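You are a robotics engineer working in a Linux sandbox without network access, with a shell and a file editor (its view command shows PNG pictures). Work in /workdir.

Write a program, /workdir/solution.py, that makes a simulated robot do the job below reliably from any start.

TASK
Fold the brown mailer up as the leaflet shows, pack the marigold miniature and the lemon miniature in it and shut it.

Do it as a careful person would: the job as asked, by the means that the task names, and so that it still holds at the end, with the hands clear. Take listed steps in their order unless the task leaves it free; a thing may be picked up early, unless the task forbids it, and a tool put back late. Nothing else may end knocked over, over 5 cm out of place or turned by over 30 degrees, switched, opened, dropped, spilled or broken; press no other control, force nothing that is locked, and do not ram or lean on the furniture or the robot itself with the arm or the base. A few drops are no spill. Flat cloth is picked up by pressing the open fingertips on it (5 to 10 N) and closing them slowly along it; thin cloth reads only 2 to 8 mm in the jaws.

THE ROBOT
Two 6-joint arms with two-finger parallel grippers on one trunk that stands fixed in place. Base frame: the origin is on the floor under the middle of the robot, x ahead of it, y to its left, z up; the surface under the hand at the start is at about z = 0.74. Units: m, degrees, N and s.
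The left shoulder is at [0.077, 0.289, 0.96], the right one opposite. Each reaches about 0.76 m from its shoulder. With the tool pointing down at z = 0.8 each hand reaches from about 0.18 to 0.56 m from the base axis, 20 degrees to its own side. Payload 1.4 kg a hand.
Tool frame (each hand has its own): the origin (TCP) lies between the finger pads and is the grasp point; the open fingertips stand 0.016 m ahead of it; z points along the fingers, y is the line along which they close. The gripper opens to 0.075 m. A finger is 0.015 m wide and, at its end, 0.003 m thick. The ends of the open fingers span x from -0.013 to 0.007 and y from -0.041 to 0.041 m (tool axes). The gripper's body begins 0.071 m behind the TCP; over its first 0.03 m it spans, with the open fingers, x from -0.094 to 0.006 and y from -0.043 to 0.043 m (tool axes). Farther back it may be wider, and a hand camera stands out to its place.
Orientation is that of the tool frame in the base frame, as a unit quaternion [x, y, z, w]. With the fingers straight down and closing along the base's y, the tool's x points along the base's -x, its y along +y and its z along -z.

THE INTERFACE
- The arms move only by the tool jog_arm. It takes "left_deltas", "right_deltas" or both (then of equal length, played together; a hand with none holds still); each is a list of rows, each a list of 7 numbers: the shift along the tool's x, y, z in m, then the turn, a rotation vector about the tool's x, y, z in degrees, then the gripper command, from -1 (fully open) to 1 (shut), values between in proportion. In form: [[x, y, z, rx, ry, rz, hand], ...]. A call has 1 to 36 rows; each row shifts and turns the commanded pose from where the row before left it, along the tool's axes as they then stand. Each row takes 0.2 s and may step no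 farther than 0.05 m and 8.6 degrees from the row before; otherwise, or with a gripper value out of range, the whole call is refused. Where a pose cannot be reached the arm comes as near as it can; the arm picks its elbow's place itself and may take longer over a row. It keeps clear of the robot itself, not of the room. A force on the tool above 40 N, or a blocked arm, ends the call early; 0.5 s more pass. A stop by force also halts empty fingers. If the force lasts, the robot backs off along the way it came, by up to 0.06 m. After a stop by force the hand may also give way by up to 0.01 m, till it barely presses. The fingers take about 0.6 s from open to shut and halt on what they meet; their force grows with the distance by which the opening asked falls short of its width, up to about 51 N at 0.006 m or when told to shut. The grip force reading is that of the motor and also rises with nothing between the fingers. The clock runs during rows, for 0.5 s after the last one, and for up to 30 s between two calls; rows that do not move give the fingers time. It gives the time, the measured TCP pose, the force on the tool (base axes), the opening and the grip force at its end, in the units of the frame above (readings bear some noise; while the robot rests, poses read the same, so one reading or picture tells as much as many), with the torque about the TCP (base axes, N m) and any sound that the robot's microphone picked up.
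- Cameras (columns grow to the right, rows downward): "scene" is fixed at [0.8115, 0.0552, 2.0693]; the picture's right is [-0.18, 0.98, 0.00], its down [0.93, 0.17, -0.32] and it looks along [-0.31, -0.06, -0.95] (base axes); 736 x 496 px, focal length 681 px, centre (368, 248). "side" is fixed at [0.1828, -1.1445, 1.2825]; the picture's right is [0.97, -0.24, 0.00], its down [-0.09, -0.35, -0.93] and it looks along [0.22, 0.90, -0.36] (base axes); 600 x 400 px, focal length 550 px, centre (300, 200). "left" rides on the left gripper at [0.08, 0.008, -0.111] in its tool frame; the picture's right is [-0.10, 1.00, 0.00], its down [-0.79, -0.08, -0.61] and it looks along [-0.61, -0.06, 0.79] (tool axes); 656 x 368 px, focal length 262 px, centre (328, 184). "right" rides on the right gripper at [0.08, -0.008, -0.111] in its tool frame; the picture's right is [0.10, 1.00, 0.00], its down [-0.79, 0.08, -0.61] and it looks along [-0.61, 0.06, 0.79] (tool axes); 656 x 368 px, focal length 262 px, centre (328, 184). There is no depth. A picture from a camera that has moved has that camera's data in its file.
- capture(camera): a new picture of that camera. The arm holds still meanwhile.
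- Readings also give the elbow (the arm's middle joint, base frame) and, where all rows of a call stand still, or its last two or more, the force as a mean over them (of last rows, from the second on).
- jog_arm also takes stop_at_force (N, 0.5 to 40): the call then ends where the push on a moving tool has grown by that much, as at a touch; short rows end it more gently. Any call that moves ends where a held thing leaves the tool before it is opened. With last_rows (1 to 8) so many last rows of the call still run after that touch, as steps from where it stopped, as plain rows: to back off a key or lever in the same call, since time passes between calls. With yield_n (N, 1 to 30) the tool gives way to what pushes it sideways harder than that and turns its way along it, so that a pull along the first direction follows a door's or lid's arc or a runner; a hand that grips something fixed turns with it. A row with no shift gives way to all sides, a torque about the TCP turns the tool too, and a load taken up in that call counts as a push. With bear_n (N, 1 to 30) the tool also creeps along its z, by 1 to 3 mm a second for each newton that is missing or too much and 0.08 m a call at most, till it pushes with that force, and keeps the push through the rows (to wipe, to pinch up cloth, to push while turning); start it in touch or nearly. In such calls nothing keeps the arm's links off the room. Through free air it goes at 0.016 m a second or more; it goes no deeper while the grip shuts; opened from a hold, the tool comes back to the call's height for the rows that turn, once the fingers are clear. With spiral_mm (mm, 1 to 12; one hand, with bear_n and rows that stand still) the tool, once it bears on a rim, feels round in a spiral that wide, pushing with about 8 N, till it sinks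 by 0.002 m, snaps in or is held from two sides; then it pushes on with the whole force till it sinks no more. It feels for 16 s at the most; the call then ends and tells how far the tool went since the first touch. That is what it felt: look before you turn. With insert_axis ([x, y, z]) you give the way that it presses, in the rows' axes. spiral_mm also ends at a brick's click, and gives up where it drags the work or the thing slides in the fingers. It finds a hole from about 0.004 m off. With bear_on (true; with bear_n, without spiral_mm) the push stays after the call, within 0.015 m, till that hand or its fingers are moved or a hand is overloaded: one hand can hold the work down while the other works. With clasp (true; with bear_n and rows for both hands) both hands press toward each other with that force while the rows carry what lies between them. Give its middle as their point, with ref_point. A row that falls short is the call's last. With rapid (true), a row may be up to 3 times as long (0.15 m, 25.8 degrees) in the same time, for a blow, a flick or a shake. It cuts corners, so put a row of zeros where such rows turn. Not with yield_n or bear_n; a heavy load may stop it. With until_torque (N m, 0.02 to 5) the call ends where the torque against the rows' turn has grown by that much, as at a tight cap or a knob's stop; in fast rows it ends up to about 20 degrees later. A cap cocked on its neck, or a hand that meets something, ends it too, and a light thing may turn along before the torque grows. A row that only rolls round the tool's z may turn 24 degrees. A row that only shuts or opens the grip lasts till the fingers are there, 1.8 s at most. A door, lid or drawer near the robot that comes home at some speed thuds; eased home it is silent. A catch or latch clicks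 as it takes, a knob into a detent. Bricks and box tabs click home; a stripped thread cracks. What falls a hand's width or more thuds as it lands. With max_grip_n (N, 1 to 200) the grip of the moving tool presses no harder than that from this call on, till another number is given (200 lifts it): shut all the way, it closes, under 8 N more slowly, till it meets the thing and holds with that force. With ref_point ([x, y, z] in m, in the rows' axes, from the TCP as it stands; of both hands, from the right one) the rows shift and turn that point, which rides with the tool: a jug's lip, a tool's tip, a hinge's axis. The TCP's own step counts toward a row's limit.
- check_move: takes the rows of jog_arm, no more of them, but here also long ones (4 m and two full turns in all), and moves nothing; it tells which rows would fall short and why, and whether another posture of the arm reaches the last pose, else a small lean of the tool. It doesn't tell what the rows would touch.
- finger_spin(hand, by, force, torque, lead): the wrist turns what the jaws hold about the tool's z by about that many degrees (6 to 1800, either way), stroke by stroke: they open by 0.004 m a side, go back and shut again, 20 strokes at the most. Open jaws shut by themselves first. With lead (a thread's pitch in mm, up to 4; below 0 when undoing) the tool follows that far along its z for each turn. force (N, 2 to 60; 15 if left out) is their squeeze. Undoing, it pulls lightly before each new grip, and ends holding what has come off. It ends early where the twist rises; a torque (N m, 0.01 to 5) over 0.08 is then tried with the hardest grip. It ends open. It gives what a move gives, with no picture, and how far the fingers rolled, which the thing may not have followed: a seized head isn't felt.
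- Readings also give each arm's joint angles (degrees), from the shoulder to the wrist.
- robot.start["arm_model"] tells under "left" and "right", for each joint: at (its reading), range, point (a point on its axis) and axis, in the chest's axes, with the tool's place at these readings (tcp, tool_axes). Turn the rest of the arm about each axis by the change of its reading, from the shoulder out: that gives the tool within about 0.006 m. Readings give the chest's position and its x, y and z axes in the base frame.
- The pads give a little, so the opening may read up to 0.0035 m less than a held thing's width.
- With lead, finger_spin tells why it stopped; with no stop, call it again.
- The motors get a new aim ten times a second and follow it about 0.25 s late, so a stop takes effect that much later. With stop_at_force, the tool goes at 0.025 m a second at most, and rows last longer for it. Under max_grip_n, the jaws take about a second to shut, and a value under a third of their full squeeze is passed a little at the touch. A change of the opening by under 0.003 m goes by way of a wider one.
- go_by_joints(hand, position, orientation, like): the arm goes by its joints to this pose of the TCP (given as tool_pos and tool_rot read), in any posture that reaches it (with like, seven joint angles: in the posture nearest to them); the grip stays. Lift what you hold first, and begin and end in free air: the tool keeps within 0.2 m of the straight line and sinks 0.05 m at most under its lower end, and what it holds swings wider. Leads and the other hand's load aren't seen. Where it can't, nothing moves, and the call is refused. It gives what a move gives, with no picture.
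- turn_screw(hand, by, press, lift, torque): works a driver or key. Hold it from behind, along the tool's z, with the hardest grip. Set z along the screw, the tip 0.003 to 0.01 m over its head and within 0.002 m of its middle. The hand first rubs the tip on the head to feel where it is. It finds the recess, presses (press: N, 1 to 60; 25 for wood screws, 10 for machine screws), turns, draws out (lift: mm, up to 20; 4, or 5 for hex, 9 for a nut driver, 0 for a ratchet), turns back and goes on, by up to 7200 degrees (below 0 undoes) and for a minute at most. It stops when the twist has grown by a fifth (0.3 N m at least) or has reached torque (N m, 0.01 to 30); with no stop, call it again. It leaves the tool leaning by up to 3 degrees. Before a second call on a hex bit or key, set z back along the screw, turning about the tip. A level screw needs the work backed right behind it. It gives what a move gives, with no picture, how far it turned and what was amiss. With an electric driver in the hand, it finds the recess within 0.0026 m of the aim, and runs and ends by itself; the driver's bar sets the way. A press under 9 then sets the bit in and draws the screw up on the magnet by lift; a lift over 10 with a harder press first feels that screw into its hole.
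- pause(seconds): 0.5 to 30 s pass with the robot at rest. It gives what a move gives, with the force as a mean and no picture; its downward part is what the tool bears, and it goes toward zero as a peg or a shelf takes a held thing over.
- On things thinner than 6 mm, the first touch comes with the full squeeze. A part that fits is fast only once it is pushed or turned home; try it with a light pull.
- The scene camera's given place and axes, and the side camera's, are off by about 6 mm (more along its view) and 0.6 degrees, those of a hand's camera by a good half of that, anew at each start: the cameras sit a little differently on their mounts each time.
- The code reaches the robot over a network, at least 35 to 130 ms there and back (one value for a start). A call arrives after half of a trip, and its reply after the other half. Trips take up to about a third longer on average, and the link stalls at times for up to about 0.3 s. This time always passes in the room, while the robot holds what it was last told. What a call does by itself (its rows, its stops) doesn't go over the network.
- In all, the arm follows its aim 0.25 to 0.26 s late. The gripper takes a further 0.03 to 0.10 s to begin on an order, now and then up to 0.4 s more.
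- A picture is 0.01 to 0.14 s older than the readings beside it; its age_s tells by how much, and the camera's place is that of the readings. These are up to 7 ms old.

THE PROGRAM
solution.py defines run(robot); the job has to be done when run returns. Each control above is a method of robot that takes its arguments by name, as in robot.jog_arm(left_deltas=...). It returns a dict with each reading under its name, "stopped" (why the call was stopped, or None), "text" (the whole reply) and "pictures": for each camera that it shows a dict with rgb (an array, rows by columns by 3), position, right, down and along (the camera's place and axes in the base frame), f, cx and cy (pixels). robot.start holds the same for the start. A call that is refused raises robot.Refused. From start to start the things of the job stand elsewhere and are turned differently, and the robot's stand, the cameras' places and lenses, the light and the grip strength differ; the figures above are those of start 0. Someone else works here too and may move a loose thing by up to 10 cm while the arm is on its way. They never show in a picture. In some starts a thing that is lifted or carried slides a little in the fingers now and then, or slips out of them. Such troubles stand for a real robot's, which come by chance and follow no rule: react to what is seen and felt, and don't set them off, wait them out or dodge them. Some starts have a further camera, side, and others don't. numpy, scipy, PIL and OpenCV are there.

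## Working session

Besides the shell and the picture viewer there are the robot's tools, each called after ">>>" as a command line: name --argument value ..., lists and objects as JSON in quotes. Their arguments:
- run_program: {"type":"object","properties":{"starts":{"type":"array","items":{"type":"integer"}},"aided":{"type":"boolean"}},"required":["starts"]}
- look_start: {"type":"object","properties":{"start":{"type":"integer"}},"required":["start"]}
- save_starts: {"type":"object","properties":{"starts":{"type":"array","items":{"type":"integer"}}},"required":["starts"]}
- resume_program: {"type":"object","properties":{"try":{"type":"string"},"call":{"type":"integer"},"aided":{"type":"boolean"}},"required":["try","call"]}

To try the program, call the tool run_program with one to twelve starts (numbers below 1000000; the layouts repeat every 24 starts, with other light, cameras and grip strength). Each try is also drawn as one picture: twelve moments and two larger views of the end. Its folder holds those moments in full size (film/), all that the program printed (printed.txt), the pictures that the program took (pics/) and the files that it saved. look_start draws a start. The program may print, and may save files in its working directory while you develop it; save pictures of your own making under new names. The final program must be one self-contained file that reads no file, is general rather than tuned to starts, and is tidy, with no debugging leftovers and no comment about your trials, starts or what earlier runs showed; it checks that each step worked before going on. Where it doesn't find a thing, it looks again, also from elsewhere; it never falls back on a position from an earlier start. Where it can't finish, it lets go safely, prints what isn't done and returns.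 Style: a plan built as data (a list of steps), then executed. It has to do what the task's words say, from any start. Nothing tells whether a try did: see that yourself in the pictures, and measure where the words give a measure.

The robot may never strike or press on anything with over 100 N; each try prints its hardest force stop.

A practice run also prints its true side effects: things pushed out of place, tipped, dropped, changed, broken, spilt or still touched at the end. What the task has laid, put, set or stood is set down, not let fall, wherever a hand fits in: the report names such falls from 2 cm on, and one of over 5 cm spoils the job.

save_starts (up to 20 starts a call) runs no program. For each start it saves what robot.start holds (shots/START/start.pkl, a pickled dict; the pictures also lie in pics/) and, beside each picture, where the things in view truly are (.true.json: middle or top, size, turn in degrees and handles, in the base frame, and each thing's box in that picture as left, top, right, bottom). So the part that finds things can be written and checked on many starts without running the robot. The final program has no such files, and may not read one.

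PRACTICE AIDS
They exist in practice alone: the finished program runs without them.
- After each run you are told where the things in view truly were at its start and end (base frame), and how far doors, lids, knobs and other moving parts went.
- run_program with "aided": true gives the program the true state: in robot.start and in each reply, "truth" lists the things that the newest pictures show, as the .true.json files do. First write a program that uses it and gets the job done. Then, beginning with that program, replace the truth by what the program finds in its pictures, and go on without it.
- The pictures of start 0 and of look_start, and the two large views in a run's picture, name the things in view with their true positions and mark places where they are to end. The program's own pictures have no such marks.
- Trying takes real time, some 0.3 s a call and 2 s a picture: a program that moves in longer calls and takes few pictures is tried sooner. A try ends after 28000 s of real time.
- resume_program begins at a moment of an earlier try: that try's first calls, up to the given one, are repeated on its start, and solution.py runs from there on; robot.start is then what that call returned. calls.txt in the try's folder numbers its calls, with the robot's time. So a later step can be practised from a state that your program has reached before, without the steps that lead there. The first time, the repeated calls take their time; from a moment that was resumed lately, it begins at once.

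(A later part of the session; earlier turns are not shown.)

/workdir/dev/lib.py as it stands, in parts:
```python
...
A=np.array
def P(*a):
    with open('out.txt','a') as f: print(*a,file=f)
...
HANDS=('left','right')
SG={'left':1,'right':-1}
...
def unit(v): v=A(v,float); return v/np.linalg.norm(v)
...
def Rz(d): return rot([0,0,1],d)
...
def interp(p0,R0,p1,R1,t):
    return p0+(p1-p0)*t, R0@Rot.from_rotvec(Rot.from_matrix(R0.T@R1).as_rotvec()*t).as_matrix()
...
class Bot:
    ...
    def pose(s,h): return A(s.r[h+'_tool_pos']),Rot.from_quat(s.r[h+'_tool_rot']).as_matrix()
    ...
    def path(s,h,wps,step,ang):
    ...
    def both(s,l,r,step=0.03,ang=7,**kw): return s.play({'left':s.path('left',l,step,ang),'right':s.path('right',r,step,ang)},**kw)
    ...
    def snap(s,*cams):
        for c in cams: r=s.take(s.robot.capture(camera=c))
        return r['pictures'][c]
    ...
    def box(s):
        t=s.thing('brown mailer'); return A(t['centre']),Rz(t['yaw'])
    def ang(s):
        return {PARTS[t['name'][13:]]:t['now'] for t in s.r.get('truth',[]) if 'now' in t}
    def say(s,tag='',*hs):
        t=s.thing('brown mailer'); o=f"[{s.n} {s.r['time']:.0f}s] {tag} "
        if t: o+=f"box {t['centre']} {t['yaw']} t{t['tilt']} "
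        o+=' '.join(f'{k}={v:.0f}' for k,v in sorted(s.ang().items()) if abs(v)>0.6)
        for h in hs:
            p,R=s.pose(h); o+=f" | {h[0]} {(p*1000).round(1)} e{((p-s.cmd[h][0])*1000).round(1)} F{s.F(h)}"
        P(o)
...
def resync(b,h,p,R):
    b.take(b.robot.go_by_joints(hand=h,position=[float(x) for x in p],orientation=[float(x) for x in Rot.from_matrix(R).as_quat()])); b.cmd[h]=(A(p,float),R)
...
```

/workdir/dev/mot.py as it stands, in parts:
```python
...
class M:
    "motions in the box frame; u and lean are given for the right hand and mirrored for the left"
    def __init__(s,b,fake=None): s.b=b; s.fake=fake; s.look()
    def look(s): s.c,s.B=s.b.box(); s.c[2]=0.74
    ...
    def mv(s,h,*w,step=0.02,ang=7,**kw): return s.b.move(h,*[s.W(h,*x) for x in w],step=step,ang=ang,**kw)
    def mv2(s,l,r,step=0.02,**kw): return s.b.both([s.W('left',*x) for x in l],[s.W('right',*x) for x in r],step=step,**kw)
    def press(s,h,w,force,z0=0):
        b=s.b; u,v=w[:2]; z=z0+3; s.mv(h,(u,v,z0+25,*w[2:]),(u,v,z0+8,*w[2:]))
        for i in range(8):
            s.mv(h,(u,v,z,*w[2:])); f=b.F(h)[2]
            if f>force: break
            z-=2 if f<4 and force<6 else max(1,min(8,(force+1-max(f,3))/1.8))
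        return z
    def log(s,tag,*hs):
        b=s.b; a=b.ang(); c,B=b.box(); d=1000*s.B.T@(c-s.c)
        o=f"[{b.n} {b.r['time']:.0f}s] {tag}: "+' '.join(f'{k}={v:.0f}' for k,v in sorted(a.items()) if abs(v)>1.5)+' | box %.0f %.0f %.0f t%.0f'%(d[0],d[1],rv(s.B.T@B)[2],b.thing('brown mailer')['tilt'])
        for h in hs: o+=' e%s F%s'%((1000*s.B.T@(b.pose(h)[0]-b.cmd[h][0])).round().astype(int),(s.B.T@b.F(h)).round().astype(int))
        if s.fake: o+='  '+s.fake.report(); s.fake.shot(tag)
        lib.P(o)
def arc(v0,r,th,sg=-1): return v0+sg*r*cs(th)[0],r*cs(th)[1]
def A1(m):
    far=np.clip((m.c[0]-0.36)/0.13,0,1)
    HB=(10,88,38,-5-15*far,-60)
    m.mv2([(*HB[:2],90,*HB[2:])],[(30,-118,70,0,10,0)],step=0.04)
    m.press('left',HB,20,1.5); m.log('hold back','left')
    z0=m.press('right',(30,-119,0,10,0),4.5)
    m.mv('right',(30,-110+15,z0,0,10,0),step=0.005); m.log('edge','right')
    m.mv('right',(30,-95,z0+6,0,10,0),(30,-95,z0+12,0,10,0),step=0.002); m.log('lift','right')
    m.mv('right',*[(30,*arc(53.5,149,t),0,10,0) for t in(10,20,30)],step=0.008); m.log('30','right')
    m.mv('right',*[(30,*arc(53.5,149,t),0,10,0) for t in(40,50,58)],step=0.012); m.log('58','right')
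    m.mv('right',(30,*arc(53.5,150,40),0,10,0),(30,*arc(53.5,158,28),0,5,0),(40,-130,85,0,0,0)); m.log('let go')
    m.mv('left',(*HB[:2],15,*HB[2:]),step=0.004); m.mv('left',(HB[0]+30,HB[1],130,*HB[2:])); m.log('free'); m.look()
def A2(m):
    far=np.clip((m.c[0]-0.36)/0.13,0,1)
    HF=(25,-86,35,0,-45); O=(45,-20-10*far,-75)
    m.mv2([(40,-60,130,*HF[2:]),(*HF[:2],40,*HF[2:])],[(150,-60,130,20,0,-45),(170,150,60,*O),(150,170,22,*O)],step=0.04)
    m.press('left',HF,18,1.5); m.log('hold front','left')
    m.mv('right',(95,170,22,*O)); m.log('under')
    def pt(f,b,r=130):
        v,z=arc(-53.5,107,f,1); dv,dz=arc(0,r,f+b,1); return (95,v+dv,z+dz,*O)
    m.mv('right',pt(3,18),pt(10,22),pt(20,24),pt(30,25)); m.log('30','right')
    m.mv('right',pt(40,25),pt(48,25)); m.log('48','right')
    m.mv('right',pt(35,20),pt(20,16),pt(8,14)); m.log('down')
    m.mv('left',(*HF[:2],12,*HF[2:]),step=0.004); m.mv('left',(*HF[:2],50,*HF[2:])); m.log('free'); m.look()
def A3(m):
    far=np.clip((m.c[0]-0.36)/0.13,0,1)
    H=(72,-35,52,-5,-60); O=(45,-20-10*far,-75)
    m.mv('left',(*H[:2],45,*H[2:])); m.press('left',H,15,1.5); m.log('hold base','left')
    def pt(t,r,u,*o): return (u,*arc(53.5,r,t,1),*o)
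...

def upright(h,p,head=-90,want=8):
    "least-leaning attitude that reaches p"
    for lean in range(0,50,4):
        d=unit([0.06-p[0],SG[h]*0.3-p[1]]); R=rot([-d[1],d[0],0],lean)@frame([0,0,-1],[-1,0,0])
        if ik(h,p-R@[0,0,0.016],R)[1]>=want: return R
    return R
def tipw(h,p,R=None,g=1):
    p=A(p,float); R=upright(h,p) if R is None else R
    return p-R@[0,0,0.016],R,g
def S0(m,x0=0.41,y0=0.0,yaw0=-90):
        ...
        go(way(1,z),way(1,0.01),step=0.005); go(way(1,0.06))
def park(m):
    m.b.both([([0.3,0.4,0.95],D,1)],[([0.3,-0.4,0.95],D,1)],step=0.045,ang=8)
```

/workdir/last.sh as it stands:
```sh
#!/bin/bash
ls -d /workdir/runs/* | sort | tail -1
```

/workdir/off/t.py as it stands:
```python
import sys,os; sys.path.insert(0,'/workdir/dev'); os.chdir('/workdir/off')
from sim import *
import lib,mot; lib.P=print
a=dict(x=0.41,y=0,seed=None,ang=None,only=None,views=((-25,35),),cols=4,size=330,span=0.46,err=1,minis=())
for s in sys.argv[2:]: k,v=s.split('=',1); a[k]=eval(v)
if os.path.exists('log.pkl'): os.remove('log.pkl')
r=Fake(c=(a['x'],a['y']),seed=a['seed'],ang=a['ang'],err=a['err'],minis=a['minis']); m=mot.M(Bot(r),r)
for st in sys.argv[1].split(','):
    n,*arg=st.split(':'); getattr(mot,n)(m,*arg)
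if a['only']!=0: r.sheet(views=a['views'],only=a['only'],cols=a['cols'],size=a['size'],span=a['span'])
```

```bash
cd /workdir; python - <<'E'
s=open('dev/mot.py').read()
i=s.index('def S0'); j=s.index('def park')
s=s[:i]+'''def S0(m,x0=0.41,y0=0.0,yaw0=-90,bear=5,its=5):
    b=m.b
    for it in range(its):
        m.look(); yaw=np.degrees(np.arctan2(m.B[1,0],m.B[0,0])); dy=(yaw0-yaw+180)%360-180; dc=A([x0,y0,0.74])-m.c
        P('S0',it,dc.round(4),round(dy,1))
        if np.linalg.norm(dc)<0.008 and abs(dy)<2.5: break
        turn=np.clip(dy,-60,60); a0=-turn/2
        def pts(t,z): return {h:m.c+dc*t+Rz(a0+turn*t)@[0,SG[h]*0.085,0]+[0,0,z] for h in HANDS}
        Rs={h:[upright(h,pts(t,0)[h]) for t in(0,1)] for h in HANDS}
        def way(t,z,off={'left':0,'right':0}): return {h:tipw(h,pts(t,z)[h]+off[h],interp(m.c,Rs[h][0],m.c,Rs[h][1],t)[1]) for h in HANDS}
        def go(*ws,**kw): b.both([w['left'] for w in ws],[w['right'] for w in ws],**kw)
        go(way(0,0.06),way(0,0.015),step=0.04); z=0.002
        go(way(0,z)); go(*[way(0,z)]*6,bear_n=bear)
        p0={h:b.pose(h)[0]-b.cmd[h][0] for h in HANDS}
        n=int(max(np.linalg.norm(pts(1,0)[h]-pts(0,0)[h]) for h in HANDS)/0.003)+1
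        go(*[way(t,z) for t in np.arange(1,n+1)/n],bear_n=bear); m.log('dragged',*HANDS)
        off={h:np.zeros(3) for h in HANDS}; d={h:unit(pts(1,0)[h]-pts(0.95,0)[h]) for h in HANDS}
        for k in range(3):
            miss={h:(way(1,z)[h][0]+p0[h]+0.008*d[h]-b.pose(h)[0])*[1,1,0] for h in HANDS}
            if max(np.linalg.norm(x) for x in miss.values())<0.004: break
            o2={h:off[h]+miss[h] for h in HANDS}
            go(*[way(1,z,{h:off[h]+miss[h]*t for h in HANDS}) for t in np.arange(1,9)/8],bear_n=bear); off=o2; m.log('caught up',*HANDS)
        go(way(1,z,{h:(b.pose(h)[0]-way(1,z)[h][0]-0.008*d[h])*[1,1,0] for h in HANDS}),step=0.01); m.log('relaxed',*HANDS)
        b.both(*[[(b.cmd[h][0]+[0,0,0.05],)] for h in HANDS],step=0.01); m.log('up',*HANDS)
        for h in HANDS: resync(b,h,*way(1,0.06)[h][:2])
'''+s[j:]
open('dev/mot.py','w').write(s)
E
cat > solution.py <<'E'
import sys; sys.path.insert(0,'/workdir/dev')
from mot import *
def run(robot):
    b=Bot(robot)
    b.both([([0.3,0.4,0.95],D,1)],[([0.3,-0.4,0.95],D,1)])
    b.snap('scene'); m=M(b); b.say('start')
    S0(m); m.look(); b.say('S0 done')
E
```

```text
(no output)
```

>>> run_program --starts '[3]' --aided true

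```text
start 3: the program ran to its end; ended at 94 s after 51 calls; force stops 0; side effects: none; picture: runs/020_start3/film.png
truly, at the start (base frame, m): brown mailer middle [0.482, -0.013, 0.741], turned 46.0 degrees; marigold miniature middle [0.438, 0.36, 0.748], turned -165.0 degrees; brown mailer inside top [0.479, -0.011, 0.742], turned 46.0 degrees; lemon miniature middle [0.501, -0.237, 0.748], turned -95.0 degrees; brown mailer tuck flap middle [0.312, 0.15, 0.741], turned to -0.0 degrees (shut 90.0, open 0.0); brown mailer lid middle [0.367, 0.097, 0.741], turned to -0.0 degrees (shut 90.0, open 0.0); brown mailer left lid wing middle [0.295, 0.025, 0.741], turned to 0.0 degrees (shut 90.0, open 0.0); brown mailer right lid wing middle [0.437, 0.173, 0.741], turned to 0.0 degrees (shut 90.0, open 0.0); brown mailer back wall middle [0.424, 0.043, 0.741], turned to -0.0 degrees (shut 90.0, open 0.0); brown mailer left back ear middle [0.348, -0.039, 0.741], turned to 0.0 degrees (shut 90.0, open 0.0); brown mailer right back ear middle [0.503, 0.122, 0.741], turned to 0.0 degrees (shut 90.0, open 0.0); brown mailer left outer wall middle [0.401, -0.098, 0.741], turned to -0.0 degrees (shut 90.0, open 0.0); brown mailer right outer wall middle [0.564, 0.072, 0.741], turned to -0.0 degrees (shut 90.0, open 0.0); brown mailer left wall top middle [0.38, -0.12, 0.741], turned to 0.0 degrees (shut 90.0, open 0.0); brown mailer right wall top middle [0.584, 0.093, 0.741], turned to 0.0 degrees (shut 90.0, open 0.0); brown mailer left inner wall middle [0.36, -0.14, 0.741], turned to 0.0 degrees (shut 90.0, open 0.0)
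truly, at the end (base frame, m): brown mailer middle [0.41, -0.001, 0.741], turned -89.0 degrees; marigold miniature middle [0.438, 0.36, 0.748], turned -165.0 degrees; brown mailer inside top [0.414, -0.001, 0.742], turned -89.0 degrees; lemon miniature middle [0.501, -0.237, 0.748], turned -95.0 degrees; brown mailer left outer wall middle [0.407, 0.117, 0.741], turned to -0.0 degrees (shut 90.0, open 0.0); brown mailer right outer wall middle [0.412, -0.119, 0.741], turned to 0.0 degrees (shut 90.0, open 0.0); brown mailer left wall top middle [0.406, 0.147, 0.741], turned to 0.0 degrees (shut 90.0, open 0.0); brown mailer right wall top middle [0.413, -0.148, 0.741], turned to -0.0 degrees (shut 90.0, open 0.0); brown mailer left back ear middle [0.486, 0.113, 0.741], turned to 0.4 degrees (shut 90.0, open 0.0); brown mailer right front ear middle [0.333, -0.114, 0.741], turned to 0.6 degrees (shut 90.0, open 0.0); brown mailer left inner wall middle [0.405, 0.175, 0.741], turned to 0.0 degrees (shut 90.0, open 0.0); brown mailer right back ear middle [0.491, -0.11, 0.741], turned to 0.5 degrees (shut 90.0, open 0.0); brown mailer left front ear middle [0.328, 0.109, 0.741], turned to 0.4 degrees (shut 90.0, open 0.0); brown mailer right inner wall middle [0.414, -0.177, 0.741], turned to -0.0 degrees (shut 90.0, open 0.0); brown mailer front wall middle [0.329, -0.003, 0.741], turned to 0.2 degrees (shut 90.0, open 0.0); brown mailer back wall middle [0.49, 0.001, 0.741], turned to 0.0 degrees (shut 90.0, open 0.0)
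truly, parts that move: brown mailer tuck flap turns from 90 (shut) to 0 (open) degrees: -0 at the start, -0 to -0 on the way, 0 at the end; brown mailer lid turns from 90 (shut) to 0 (open) degrees: -0 at the start, -0 to 0.1 on the way, 0.1 at the end; brown mailer left lid wing turns from 90 (shut) to 0 (open) degrees: 0 at the start, 0 to 0.3 on the way, 0.3 at the end; brown mailer right lid wing turns from 90 (shut) to 0 (open) degrees: 0 at the start, 0 to 0.2 on the way, 0.2 at the end; brown mailer back wall turns from 90 (shut) to 0 (open) degrees: -0 at the start, -0 to -0 on the way, 0 at the end; brown mailer left back ear turns from 90 (shut) to 0 (open) degrees: 0 at the start, 0 to 0.4 on the way, 0.4 at the end; brown mailer right back ear turns from 90 (shut) to 0 (open) degrees: 0 at the start, 0 to 0.6 on the way, 0.5 at the end; brown mailer left outer wall turns from 90 (shut) to 0 (open) degrees: -0 at the start, -0 to 0.1 on the way, -0 at the end
```

```bash
cd /workdir; cut -c1-200 runs/020_start*/out.txt
```

```text
[2 2s] start box [0.482, -0.013, 0.741] 46.0 t0 
S0 0 [-0.072  0.013  0.   ] -136.0
[7 20s] dragged:  | box -32 49 -34 t0 e[-7 12  0] F[-3 12  8] e[ 20 -16   0] F[ 6 -7 10]
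[8 22s] caught up:  | box -45 55 -47 t0 e[-9 15  0] F[-4 12  7] e[ 23 -15   0] F[ 6 -7  8]
[9 24s] relaxed:  | box -45 55 -47 t0 e[-5 -4 -1] F[ 0 -8 11] e[0 2 0] F[-6  3  6]
[10 25s] up:  | box -44 56 -47 t0 e[ -1   0 -13] F[ 1 -2 -3] e[ 2  0 -6] F[ 1 -1 -4]
S0 1 [-0.001  0.006  0.   ] -89.0
[16 38s] dragged:  | box -9 6 -23 t0 e[-21   5  -1] F[-12   5   8] e[21 -1  0] F[9 2 8]
[17 40s] caught up:  | box -12 8 -34 t0 e[-21   4   0] F[-13   5   7] e[22  2  0] F[9 0 8]
[18 41s] relaxed:  | box -12 8 -34 t0 e[ 2 -5 -1] F[ 5 -2 13] e[0 2 1] F[-6 -1  5]
[19 43s] up:  | box -12 8 -34 t0 e[  0  -2 -14] F[ 1 -1 -4] e[ 0  1 -4] F[ 0  1 -4]
S0 2 [ 0.011 -0.002  0.   ] -55.0
[25 55s] dragged:  | box 1 2 -17 t0 e[-20  -7  -1] F[-13  -3   7] e[14 12  0] F[5 2 7]
[26 57s] caught up:  | box -1 2 -32 t0 e[-16  -8   0] F[-13  -4   7] e[15 16  0] F[7 6 8]
[27 59s] caught up:  | box -1 2 -32 t0 e[-13  -9   0] F[ 8 -1  9] e[16 19  0] F[7 7 9]
[28 61s] relaxed:  | box -1 2 -32 t0 e[ 5 -3 -1] F[ 4  2 12] e[-2  2  0] F[-4 -4  6]
[29 62s] up:  | box -1 2 -32 t0 e[  0  -1 -13] F[ 1  0 -4] e[-1  1 -6] F[ 0  1 -3]
S0 3 [ 0.011 -0.004  0.   ] -23.0
[35 72s] dragged:  | box 2 3 -4 t0 e[-13 -15  -1] F[-9 -8  7] e[ 2 15  0] F[2 8 8]
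[36 74s] caught up:  | box 9 6 -19 t0 e[-10 -13  -1] F[-8 -8  8] e[ 3 17  0] F[2 7 8]
[37 75s] relaxed:  | box 9 6 -19 t0 e[ 4  2 -1] F[ 4  5 13] e[-1 -2  0] F[-1 -7  5]
[38 77s] up:  | box 9 6 -19 t0 e[  1   0 -13] F[ 1  1 -3] e[-1  1 -6] F[ 0  0 -3]
S0 4 [0.002 0.002 0.   ] -4.0
[44 83s] dragged:  | box 0 0 0 t0 e[ 0 -6  0] F[-3 -7  8] e[-1  2  0] F[-3  6  8]
[45 86s] caught up:  | box 0 0 0 t0 e[ -1 -18  -1] F[ -2 -11   8] e[3 9 0] F[0 8 9]
[46 88s] caught up:  | box -1 2 -2 t0 e[ -2 -18   0] F[ -4 -11   7] e[ 4 13  0] F[1 9 8]
[47 90s] caught up:  | box -1 2 -3 t0 e[ -3 -18  -1] F[ -4 -10   8] e[ 5 16  0] F[1 8 7]
[48 91s] relaxed:  | box -1 2 -3 t0 e[ 1  3 -1] F[ 0  6 13] e[-1 -1  0] F[ 3 -6  5]
[49 93s] up:  | box -1 2 -3 t0 e[  0   1 -12] F[ 1  1 -3] e[-1  0 -6] F[-1  0 -3]
[51 94s] S0 done box [0.41, -0.001, 0.741] -89.0 t0 
```

```bash
cd /workdir; python - <<'E'
s=open('dev/mot.py').read()
i=s.index('def A1'); j=s.index('def upright')
s=s[:i]+'''def A1(m):
    far=np.clip((m.c[0]-0.36)/0.13,0,1)
    HB=(10,88,38,-5-15*far,-60)
    m.mv2([(*HB[:2],90,*HB[2:])],[(30,-118,70,0,10,0)],step=0.04)
    m.press('left',HB,20,1.5); m.log('hold back','left'); m.look()
    z0=m.press('right',(30,-119,0,10,0),4.5)
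    m.mv('right',(30,-110+15,z0,0,10,0),step=0.005); m.log('edge','right')
    m.mv('right',(30,-95,z0+6,0,10,0),(30,-95,z0+12,0,10,0),step=0.002); m.log('lift','right')
    m.mv('right',*[(30,*arc(53.5,149,t),0,10,0) for t in(10,20,30)],step=0.008); m.log('30','right')
    m.mv('right',*[(30,*arc(53.5,r,t),0,l,0) for t,r,l in((40,149,7),(50,146,2),(58,140,-4))],step=0.012); m.log('58','right')
    m.mv('right',*[(30,*arc(53.5,r,t),0,l,0) for t,r,l in((65,133,-10),(72,128,-14))],step=0.012); m.log('72','right')
    m.mv('right',(30,*arc(53.5,140,50),0,-5,0),(30,*arc(53.5,160,35),0,0,0),(40,-130,95,0,0,0)); m.log('let go')
    m.mv('left',(*HB[:2],15,*HB[2:]),step=0.004); m.mv('left',(HB[0]+30,HB[1],130,*HB[2:])); m.log('free'); m.look()
def A3(m):
    far=np.clip((m.c[0]-0.36)/0.13,0,1)
    H=(72,-35,52,-5,-60); O=(45,-20-10*far,-75)
    m.mv2([(60,-20,130,*H[2:]),(*H[:2],55,*H[2:])],[(150,-60,130,20,0,-45),(170,120,90,*O),(165,160,25,*O)],step=0.04)
    m.press('left',H,15,1.5); m.log('hold base','left'); m.look()
    def pt(t,r,u,*o): return (u,*arc(53.5,r,t,1),*o)
    m.mv('right',pt(12,118,130,*O),pt(16,118,100,*O)); m.log('under','right')
    m.mv('right',pt(28,118,88,*O),pt(45,118,82,*O),pt(65,115,78,45,-10,-80)); m.log('65','right')
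    m.mv('right',pt(85,105,70,42,0,-85),pt(105,95,65,38,5,-85)); m.log('105','right')
    m.mv('right',pt(122,88,60,32,8,-85),pt(138,82,55,25,8,-85)); m.log('138','right')
    m.mv('left',(H[0]+5,H[1],10,*H[2:]),(H[0]+90,H[1],60,*H[2:])); m.log('holder out')
    m.mv('right',pt(150,78,55,18,5,-85),pt(162,76,55,15,0,-85),step=0.01); m.log('162','right')
    m.mv('right',pt(145,80,60,25,8,-85),pt(120,90,70,35,5,-85),pt(95,100,85,42,0,-85),pt(68,105,100,45,-5,-85),pt(68,105,190,45,-5,-85)); m.log('up'); m.look()

'''+s[j:]
s=s.replace("        if s.fake: o+=","        if not s.fake and s.cam: b.snap(s.cam); o+=' #'\n        if s.fake: o+=").replace("s.b=b; s.fake=fake;","s.b=b; s.fake=fake; s.cam=None;")
open('dev/mot.py','w').write(s)
E
python off/t.py A3 "ang={'B':22,'F':25}" 2>&1 | cut -c1-260
cat > solution.py <<'E'
import sys; sys.path.insert(0,'/workdir/dev')
from mot import *
def run(robot):
    b=Bot(robot,('020_start3',51)); b.snap('scene'); m=M(b); b.say('start')
    A1(m); m.cam='side'; A3(m)
E
```

```text
[9 10s] hold base: B=19 F=25 | box 3 -1 0 t0 e[ 6  1 15] F[-4  0 15]  l.f:base=14 | gap120 lim(15, 'l', -9, 3, 103, 73, 90, -9)
[10 11s] under: B=22 F=25 | box -3 5 3 t0 e[15  8 -1] F[4 4 0]  l.f:base=15 r.f:rw=3 | gap120 lim(46, 'r', 2, 55, 82, 9, 47, 0)
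[11 13s] 65: B=48 F=25 L=6 rw=67 | box -4 6 4 t1 e[ 8  7 -3] F[ 2 -4 -1]  l.f:base=15 r.f:rw=5 | gap120 lim(47, 'r', 11, 46, 77, 32, 48, 9)
[12 15s] 105: B=40 F=25 rw=52 | box -3 5 4 t0 e[1 2 0] F[0 2 0]  l.f:base=13 r.f:rw=5 | gap120 lim(40, 'r', 15, 47, 77, 47, 51, 12)
[13 16s] 138: B=34 F=25 rw=52 | box -3 5 4 t0 e[1 0 1] F[1 1 1]  l.f:base=13 | gap120 lim(38, 'r', 18, 47, 79, 49, 57, 14)
[14 18s] holder out: B=33 F=25 rw=52 | box -8 3 3 t0  l.f:base=12 | gap120 lim(36, 'l', 1, 29, 120, 19, 38, -23)
[15 19s] 162: B=33 F=25 rw=52 | box -8 3 3 t0 e[1 0 0] F[-1  5  0]   | gap120 lim(41, 'r', 23, 47, 82, 47, 65, 18)
[16 23s] up: B=33 F=25 rw=52 | box -8 3 3 t0   | gap120 lim(33, 'r', -2, 52, 68, 55, 44, -6)
```

>>> resume_program --try "020_start3" --call 51 --aided true

```text
start 3: the program ran to its end; ended at 149 s after 45 calls; force stops 0; side effects: none; picture: runs/021_start3/film.png
truly, at the start (base frame, m): brown mailer middle [0.482, -0.013, 0.741], turned 46.0 degrees; marigold miniature middle [0.438, 0.36, 0.748], turned -165.0 degrees; brown mailer inside top [0.479, -0.011, 0.742], turned 46.0 degrees; lemon miniature middle [0.501, -0.237, 0.748], turned -95.0 degrees; brown mailer tuck flap middle [0.312, 0.15, 0.741], turned to -0.0 degrees (shut 90.0, open 0.0); brown mailer lid middle [0.367, 0.097, 0.741], turned to -0.0 degrees (shut 90.0, open 0.0); brown mailer left lid wing middle [0.295, 0.025, 0.741], turned to 0.0 degrees (shut 90.0, open 0.0); brown mailer right lid wing middle [0.437, 0.173, 0.741], turned to 0.0 degrees (shut 90.0, open 0.0); brown mailer back wall middle [0.424, 0.043, 0.741], turned to -0.0 degrees (shut 90.0, open 0.0); brown mailer left back ear middle [0.348, -0.039, 0.741], turned to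 0.0 degrees (shut 90.0, open 0.0); brown mailer right back ear middle [0.503, 0.122, 0.741], turned to 0.0 degrees (shut 90.0, open 0.0); brown mailer left outer wall middle [0.401, -0.098, 0.741], turned to -0.0 degrees (shut 90.0, open 0.0); brown mailer right outer wall middle [0.564, 0.072, 0.741], turned to -0.0 degrees (shut 90.0, open 0.0); brown mailer left wall top middle [0.38, -0.12, 0.741], turned to 0.0 degrees (shut 90.0, open 0.0); brown mailer right wall top middle [0.584, 0.093, 0.741], turned to 0.0 degrees (shut 90.0, open 0.0); brown mailer left inner wall middle [0.36, -0.14, 0.741], turned to 0.0 degrees (shut 90.0, open 0.0)
truly, at the end (base frame, m): brown mailer middle [0.415, -0.01, 0.741], turned -89.0 degrees; marigold miniature middle [0.438, 0.36, 0.748], turned -165.0 degrees; brown mailer inside top [0.419, -0.01, 0.742], turned -89.0 degrees; lemon miniature middle [0.501, -0.237, 0.748], turned -95.0 degrees; brown mailer left inner wall middle [0.411, 0.166, 0.741], turned to 0.0 degrees (shut 90.0, open 0.0); brown mailer left wall top middle [0.412, 0.138, 0.741], turned to 0.0 degrees (shut 90.0, open 0.0); brown mailer left outer wall middle [0.413, 0.108, 0.741], turned to 0.0 degrees (shut 90.0, open 0.0); brown mailer left front ear middle [0.334, 0.101, 0.741], turned to 0.3 degrees (shut 90.0, open 0.0); brown mailer right back ear middle [0.496, -0.12, 0.741], turned to 0.5 degrees (shut 90.0, open 0.0); brown mailer right inner wall middle [0.418, -0.186, 0.741], turned to -0.0 degrees (shut 90.0, open 0.0); brown mailer left back ear middle [0.492, 0.104, 0.741], turned to 0.4 degrees (shut 90.0, open 0.0); brown mailer right wall top middle [0.417, -0.157, 0.741], turned to -0.0 degrees (shut 90.0, open 0.0); brown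 mailer right outer wall middle [0.417, -0.128, 0.741], turned to 0.1 degrees (shut 90.0, open 0.0); brown mailer right lid wing middle [0.578, -0.109, 0.741], turned to 0.5 degrees (shut 90.0, open 0.0); brown mailer front wall middle [0.335, -0.011, 0.741], turned to 0.2 degrees (shut 90.0, open 0.0); brown mailer left lid wing middle [0.574, 0.096, 0.741], turned to 0.3 degrees (shut 90.0, open 0.0)
truly, parts that move: brown mailer tuck flap turns from 90 (shut) to 0 (open) degrees: -0 at the start, -0 to -0 on the way, 0 at the end; brown mailer lid turns from 90 (shut) to 0 (open) degrees: -0 at the start, -0 to 0.1 on the way, 0 at the end; brown mailer left lid wing turns from 90 (shut) to 0 (open) degrees: 0 at the start, 0 to 0.3 on the way, 0.3 at the end; brown mailer right lid wing turns from 90 (shut) to 0 (open) degrees: 0 at the start, 0 to 0.6 on the way, 0.5 at the end; brown mailer back wall turns from 90 (shut) to 0 (open) degrees: -0 at the start, -0 to 2 on the way, -0 at the end; brown mailer left back ear turns from 90 (shut) to 0 (open) degrees: 0 at the start, 0 to 0.4 on the way, 0.4 at the end; brown mailer right back ear turns from 90 (shut) to 0 (open) degrees: 0 at the start, 0 to 0.6 on the way, 0.5 at the end; brown mailer left outer wall turns from 90 (shut) to 0 (open) degrees: -0 at the start, -0 to 0.1 on the way, 0 at the end
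```

```bash
cd /workdir; d=$(./last.sh); echo $d; cut -c1-200 $d/out.txt; ls $d/pics | grep png; head -5 $d/calls.txt
```

```text
/workdir/runs/021_start3
[52 94s] start box [0.41, -0.001, 0.741] -89.0 t0 
[58 103s] hold back:  | box 6 3 0 t0 e[ 5 -2 15] F[-8 -5 20]
[68 112s] edge:  | box 0 0 0 t0 e[  1 -18  12] F[ 4 -9  6]
[69 114s] lift: B=2 | box 1 1 0 t2 e[  2 -14   7] F[-2 -1 -4]
[70 117s] 30:  | box 1 1 0 t0 e[-1 -4  4] F[-1  0 -3]
[71 119s] 58:  | box 1 1 0 t0 e[-1 -8  6] F[-6  7  0]
[72 121s] 72:  | box 1 1 0 t0 e[ 0 -7  5] F[-4  4 -1]
[73 123s] let go:  | box 2 1 0 t0
[75 127s] free:  | box 2 2 0 t0
[81 135s] hold base:  | box 0 0 0 t0 e[ 7 -3 13] F[-4 -3 15] #
[83 136s] under:  | box 0 0 0 t0 e[ 0 -7  5] F[ 0  5 -2] #
[85 139s] 65:  | box 0 0 0 t0 e[2 2 8] F[ 1 -9  0] #
[87 140s] 105:  | box 1 -0 0 t0 e[-2 -3  7] F[-1  8 -2] #
[89 142s] 138:  | box 1 -0 0 t0 e[-1 -4 12] F[0 1 2] #
[91 144s] holder out:  | box 1 -0 0 t0 #
[93 145s] 162:  | box 1 -0 0 t0 e[ 1 -9  7] F[-3  6 -3] #
[95 149s] up:  | box 1 -0 0 t0 #
067_scene.png
103_side.png
105_side.png
107_side.png
110_side.png
112_side.png
114_side.png
116_side.png
119_side.png
1 2.4 s jog_arm
2 2.5 s capture
3 5.7 s jog_arm
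4 6.5 s jog_arm
5 8.3 s jog_arm
```

```bash
cd /workdir; cat > solution.py <<'E'
import sys; sys.path.insert(0,'/workdir/dev')
from mot import *
def run(robot):
    b=Bot(robot)
    b.both([([0.3,0.4,0.95],D,1)],[([0.3,-0.4,0.95],D,1)])
    b.snap('scene'); m=M(b)
    HB=(10,88,38,-10,-60)
    m.mv2([(*HB[:2],90,*HB[2:])],[(30,-118,70,0,10,0)],step=0.04)
    m.press('left',HB,22,1.5); m.log('hold back','left')
    for lag,be,ps,sp in [(14,10,0,2),(22,10,0,2),(30,10,0,2),(14,4,0,2),(22,4,0,2),(22,16,0,2),(22,10,30,2),(22,10,-30,2),(22,4,30,2),(22,10,55,2),(22,10,0,6),(22,10,0,1)]:
        m.look(); O=(0,be,ps); v=-106.7-4+lag
        z0=m.press('right',(35,-121,*O),4.5)
        m.mv('right',(35,v,z0,*O),step=0.005); e=1000*m.B.T@(b.pose('right')[0]-b.cmd['right'][0]); o=f'lag{lag} be{be} ps{ps} sp{sp} z0={z0:.0f} e{e.round()} '
        for dz in (10,16,22,27):
            m.mv('right',(35,v+dz/20,z0+dz,*O),step=sp/1000); B=b.ang().get('B',0); o+=' %.1f'%B
            if dz>10 and B<1: break
        o+=' box%s'%(1000*m.B.T@(b.box()[0]-m.c)).round()[:2]
        P(o); m.mv('right',(35,-125,z0+24,*O),step=0.02)
        if b.ang().get('B',0)>0.3:
            m.mv('right',(35,-125,40,*O),(35,-90,40,*O)); m.press('right',(35,-90,*O),6,1.5); m.mv('right',(35,-90,25,*O))
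E
```

```text
(no output)
```

>>> run_program --starts '[0,24,48]' --aided true

```text
start 0: the program ran to its end; ended at 178 s after 139 calls; force stops 0; side effects: mailer back is still touched; picture: runs/022_start0/film.png
truly, at the start (base frame, m): brown mailer middle [0.407, 0.022, 0.741], turned -76.0 degrees; marigold miniature middle [0.483, 0.322, 0.748], turned -43.0 degrees; brown mailer inside top [0.411, 0.023, 0.742], turned -76.0 degrees; lemon miniature middle [0.482, -0.346, 0.748], turned 129.0 degrees; brown mailer left front ear middle [0.304, 0.111, 0.741], turned to -0.0 degrees (shut 90.0, open 0.0); brown mailer left outer wall middle [0.379, 0.136, 0.741], turned to -0.0 degrees (shut 90.0, open 0.0); brown mailer left wall top middle [0.372, 0.165, 0.741], turned to 0.0 degrees (shut 90.0, open 0.0); brown mailer left inner wall middle [0.365, 0.193, 0.741], turned to 0.0 degrees (shut 90.0, open 0.0); brown mailer front wall middle [0.329, 0.002, 0.741], turned to 0.0 degrees (shut 90.0, open 0.0); brown mailer left back ear middle [0.457, 0.149, 0.741], turned to 0.0 degrees (shut 90.0, open 0.0); brown mailer back wall middle [0.485, 0.041, 0.741], turned to -0.0 degrees (shut 90.0, open 0.0); brown mailer right front ear middle [0.358, -0.106, 0.741], turned to -0.0 degrees (shut 90.0, open 0.0); brown mailer left lid wing middle [0.539, 0.16, 0.741], turned to 0.0 degrees (shut 90.0, open 0.0); brown mailer right outer wall middle [0.436, -0.093, 0.741], turned to -0.0 degrees (shut 90.0, open 0.0); brown mailer lid middle [0.562, 0.061, 0.741], turned to -0.0 degrees (shut 90.0, open 0.0); brown mailer right wall top middle [0.443, -0.121, 0.741], turned to 0.0 degrees (shut 90.0, open 0.0)
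truly, at the end (base frame, m): brown mailer middle [0.436, -0.004, 0.741], turned -67.0 degrees; marigold miniature middle [0.483, 0.322, 0.748], turned -43.0 degrees; brown mailer inside top [0.44, -0.003, 0.742], turned -67.0 degrees; lemon miniature middle [0.482, -0.346, 0.748], turned 129.0 degrees; brown mailer back wall middle [0.511, 0.027, 0.741], turned to 0.2 degrees (shut 90.0, open 0.0); brown mailer front wall middle [0.362, -0.035, 0.742], turned to 0.7 degrees (shut 90.0, open 0.0); brown mailer lid middle [0.584, 0.058, 0.741], turned to 0.0 degrees (shut 90.0, open 0.0); brown mailer left back ear middle [0.466, 0.129, 0.741], turned to 0.3 degrees (shut 90.0, open 0.0); brown mailer right front ear middle [0.407, -0.138, 0.742], turned to -0.0 degrees (shut 90.0, open 0.0); brown mailer left lid wing middle [0.546, 0.153, 0.741], turned to 0.3 degrees (shut 90.0, open 0.0); brown mailer left outer wall middle [0.391, 0.105, 0.741], turned to 0.0 degrees (shut 90.0, open 0.0); brown mailer right back ear middle [0.552, -0.077, 0.741], turned to 0.1 degrees (shut 90.0, open 0.0); brown mailer left wall top middle [0.379, 0.132, 0.741], turned to -0.0 degrees (shut 90.0, open 0.0); brown mailer right outer wall middle [0.482, -0.113, 0.741], turned to 0.0 degrees (shut 90.0, open 0.0); brown mailer tuck flap middle [0.654, 0.087, 0.741], turned to -0.0 degrees (shut 90.0, open 0.0); brown mailer left front ear middle [0.32, 0.069, 0.742], turned to -0.0 degrees (shut 90.0, open 0.0)
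truly, parts that move: brown mailer left front ear turns from 90 (shut) to 0 (open) degrees: -0 at the start, -0.1 to -0 on the way, -0 at the end; brown mailer left outer wall turns from 90 (shut) to 0 (open) degrees: -0 at the start, -0 to 0.2 on the way, 0 at the end; brown mailer left wall top turns from 90 (shut) to 0 (open) degrees: 0 at the start, 0 to 0 on the way, -0 at the end; brown mailer left inner wall turns from 90 (shut) to 0 (open) degrees: 0 at the start, 0 to 0 on the way, 0 at the end; brown mailer front wall turns from 90 (shut) to 0 (open) degrees: 0 at the start, 0 to 3.6 on the way, 0.7 at the end; brown mailer left back ear turns from 90 (shut) to 0 (open) degrees: 0 at the start, 0 to 0.3 on the way, 0.3 at the end; brown mailer back wall turns from 90 (shut) to 0 (open) degrees: -0 at the start, -0 to 8.1 on the way, 0.2 at the end; brown mailer right front ear turns from 90 (shut) to 0 (open) degrees: -0 at the start, -0.1 to -0 on the way, -0 at the end

start 24: the program ran to its end; ended at 166 s after 141 calls; force stops 0; side effects: mailer back is still touched; picture: runs/022_start24/film.png
truly, at the start (base frame, m): brown mailer middle [0.407, 0.022, 0.741], turned -76.0 degrees; marigold miniature middle [0.483, 0.322, 0.748], turned -43.0 degrees; brown mailer inside top [0.411, 0.023, 0.742], turned -76.0 degrees; lemon miniature middle [0.482, -0.346, 0.748], turned 129.0 degrees; brown mailer right front ear middle [0.358, -0.106, 0.741], turned to -0.0 degrees (shut 90.0, open 0.0); brown mailer front wall middle [0.329, 0.002, 0.741], turned to 0.0 degrees (shut 90.0, open 0.0); brown mailer right outer wall middle [0.436, -0.093, 0.741], turned to -0.0 degrees (shut 90.0, open 0.0); brown mailer right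 wall top middle [0.443, -0.121, 0.741], turned to 0.0 degrees (shut 90.0, open 0.0); brown mailer right inner wall middle [0.45, -0.149, 0.741], turned to 0.0 degrees (shut 90.0, open 0.0); brown mailer right back ear middle [0.511, -0.067, 0.741], turned to 0.0 degrees (shut 90.0, open 0.0); brown mailer left front ear middle [0.304, 0.111, 0.741], turned to -0.0 degrees (shut 90.0, open 0.0); brown mailer back wall middle [0.485, 0.041, 0.741], turned to -0.0 degrees (shut 90.0, open 0.0); brown mailer left outer wall middle [0.379, 0.136, 0.741], turned to -0.0 degrees (shut 90.0, open 0.0); brown mailer left wall top middle [0.372, 0.165, 0.741], turned to 0.0 degrees (shut 90.0, open 0.0); brown mailer right lid wing middle [0.589, -0.038, 0.741], turned to 0.0 degrees (shut 90.0, open 0.0); brown mailer left back ear middle [0.457, 0.149, 0.741], turned to 0.0 degrees (shut 90.0, open 0.0)
truly, at the end (base frame, m): brown mailer middle [0.434, -0.002, 0.741], turned -68.0 degrees; marigold miniature middle [0.483, 0.322, 0.748], turned -43.0 degrees; brown mailer inside top [0.437, 0.0, 0.742], turned -68.0 degrees; lemon miniature middle [0.482, -0.346, 0.748], turned 129.0 degrees; brown mailer back wall middle [0.509, 0.028, 0.741], turned to 0.2 degrees (shut 90.0, open 0.0); brown mailer front wall middle [0.359, -0.031, 0.742], turned to 0.8 degrees (shut 90.0, open 0.0); brown mailer lid middle [0.582, 0.057, 0.741], turned to 0.0 degrees (shut 90.0, open 0.0); brown mailer left back ear middle [0.466, 0.131, 0.741], turned to 0.2 degrees (shut 90.0, open 0.0); brown mailer right front ear middle [0.401, -0.134, 0.742], turned to -0.1 degrees (shut 90.0, open 0.0); brown mailer left lid wing middle [0.546, 0.153, 0.741], turned to 0.3 degrees (shut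 90.0, open 0.0); brown mailer left outer wall middle [0.39, 0.108, 0.741], turned to 0.0 degrees (shut 90.0, open 0.0); brown mailer right back ear middle [0.548, -0.076, 0.741], turned to 0.1 degrees (shut 90.0, open 0.0); brown mailer left wall top middle [0.379, 0.135, 0.741], turned to -0.0 degrees (shut 90.0, open 0.0); brown mailer tuck flap middle [0.653, 0.085, 0.741], turned to -0.0 degrees (shut 90.0, open 0.0); brown mailer right outer wall middle [0.477, -0.111, 0.741], turned to 0.0 degrees (shut 90.0, open 0.0); brown mailer right lid wing middle [0.622, -0.037, 0.741], turned to 0.2 degrees (shut 90.0, open 0.0)
truly, parts that move: brown mailer right front ear turns from 90 (shut) to 0 (open) degrees: -0 at the start, -0.1 to -0 on the way, -0.1 at the end; brown mailer front wall turns from 90 (shut) to 0 (open) degrees: 0 at the start, 0 to 3.6 on the way, 0.8 at the end; brown mailer right outer wall turns from 90 (shut) to 0 (open) degrees: -0 at the start, -0 to 0.1 on the way, 0 at the end; brown mailer right wall top turns from 90 (shut) to 0 (open) degrees: 0 at the start, 0 to 0 on the way, -0 at the end; brown mailer right inner wall turns from 90 (shut) to 0 (open) degrees: 0 at the start, 0 to 0 on the way, 0 at the end; brown mailer right back ear turns from 90 (shut) to 0 (open) degrees: 0 at the start, 0 to 0.1 on the way, 0.1 at the end; brown mailer left front ear turns from 90 (shut) to 0 (open) degrees: -0 at the start, -0.1 to -0 on the way, -0 at the end; brown mailer back wall turns from 90 (shut) to 0 (open) degrees: -0 at the start, -0 to 8.1 on the way, 0.2 at the end

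start 48: the program ran to its end; ended at 168 s after 139 calls; force stops 0; side effects: mailer back is still touched; picture: runs/022_start48/film.png
truly, at the start (base frame, m): brown mailer middle [0.407, 0.022, 0.741], turned -76.0 degrees; marigold miniature middle [0.483, 0.322, 0.748], turned -43.0 degrees; brown mailer inside top [0.411, 0.023, 0.742], turned -76.0 degrees; lemon miniature middle [0.482, -0.346, 0.748], turned 129.0 degrees; brown mailer left front ear middle [0.304, 0.111, 0.741], turned to -0.0 degrees (shut 90.0, open 0.0); brown mailer right front ear middle [0.358, -0.106, 0.741], turned to -0.0 degrees (shut 90.0, open 0.0); brown mailer left outer wall middle [0.379, 0.136, 0.741], turned to -0.0 degrees (shut 90.0, open 0.0); brown mailer left wall top middle [0.372, 0.165, 0.741], turned to 0.0 degrees (shut 90.0, open 0.0); brown mailer left inner wall middle [0.365, 0.193, 0.741], turned to 0.0 degrees (shut 90.0, open 0.0); brown mailer front wall middle [0.329, 0.002, 0.741], turned to 0.0 degrees (shut 90.0, open 0.0); brown mailer right outer wall middle [0.436, -0.093, 0.741], turned to -0.0 degrees (shut 90.0, open 0.0); brown mailer right wall top middle [0.443, -0.121, 0.741], turned to 0.0 degrees (shut 90.0, open 0.0); brown mailer right inner wall middle [0.45, -0.149, 0.741], turned to 0.0 degrees (shut 90.0, open 0.0); brown mailer left back ear middle [0.457, 0.149, 0.741], turned to 0.0 degrees (shut 90.0, open 0.0); brown mailer back wall middle [0.485, 0.041, 0.741], turned to -0.0 degrees (shut 90.0, open 0.0); brown mailer right back ear middle [0.511, -0.067, 0.741], turned to 0.0 degrees (shut 90.0, open 0.0)
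truly, at the end (base frame, m): brown mailer middle [0.435, -0.004, 0.741], turned -68.0 degrees; marigold miniature middle [0.483, 0.322, 0.748], turned -43.0 degrees; brown mailer inside top [0.439, -0.003, 0.742], turned -68.0 degrees; lemon miniature middle [0.482, -0.346, 0.748], turned 129.0 degrees; brown mailer back wall middle [0.51, 0.026, 0.741], turned to 0.2 degrees (shut 90.0, open 0.0); brown mailer front wall middle [0.361, -0.035, 0.742], turned to 0.8 degrees (shut 90.0, open 0.0); brown mailer lid middle [0.583, 0.056, 0.741], turned to 0.0 degrees (shut 90.0, open 0.0); brown mailer left back ear middle [0.466, 0.129, 0.741], turned to 0.2 degrees (shut 90.0, open 0.0); brown mailer right front ear middle [0.404, -0.138, 0.742], turned to -0.1 degrees (shut 90.0, open 0.0); brown mailer left lid wing middle [0.546, 0.152, 0.741], turned to 0.3 degrees (shut 90.0, open 0.0); brown mailer left outer wall middle [0.39, 0.105, 0.741], turned to 0.0 degrees (shut 90.0, open 0.0); brown mailer left wall top middle [0.379, 0.132, 0.741], turned to -0.0 degrees (shut 90.0, open 0.0); brown mailer right back ear middle [0.55, -0.078, 0.741], turned to 0.1 degrees (shut 90.0, open 0.0); brown mailer tuck flap middle [0.654, 0.085, 0.741], turned to -0.0 degrees (shut 90.0, open 0.0); brown mailer right outer wall middle [0.48, -0.114, 0.741], turned to 0.0 degrees (shut 90.0, open 0.0); brown mailer right lid wing middle [0.623, -0.038, 0.741], turned to 0.2 degrees (shut 90.0, open 0.0)
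truly, parts that move: brown mailer left front ear turns from 90 (shut) to 0 (open) degrees: -0 at the start, -0 to -0 on the way, -0 at the end; brown mailer right front ear turns from 90 (shut) to 0 (open) degrees: -0 at the start, -0.1 to -0 on the way, -0.1 at the end; brown mailer left outer wall turns from 90 (shut) to 0 (open) degrees: -0 at the start, -0 to 0.2 on the way, 0 at the end; brown mailer left wall top turns from 90 (shut) to 0 (open) degrees: 0 at the start, 0 to 0 on the way, -0 at the end; brown mailer left inner wall turns from 90 (shut) to 0 (open) degrees: 0 at the start, 0 to 0 on the way, 0 at the end; brown mailer front wall turns from 90 (shut) to 0 (open) degrees: 0 at the start, 0 to 3.6 on the way, 0.8 at the end; brown mailer right outer wall turns from 90 (shut) to 0 (open) degrees: -0 at the start, -0 to 0.1 on the way, 0 at the end; brown mailer right wall top turns from 90 (shut) to 0 (open) degrees: 0 at the start, 0 to 0 on the way, 0 at the end
```

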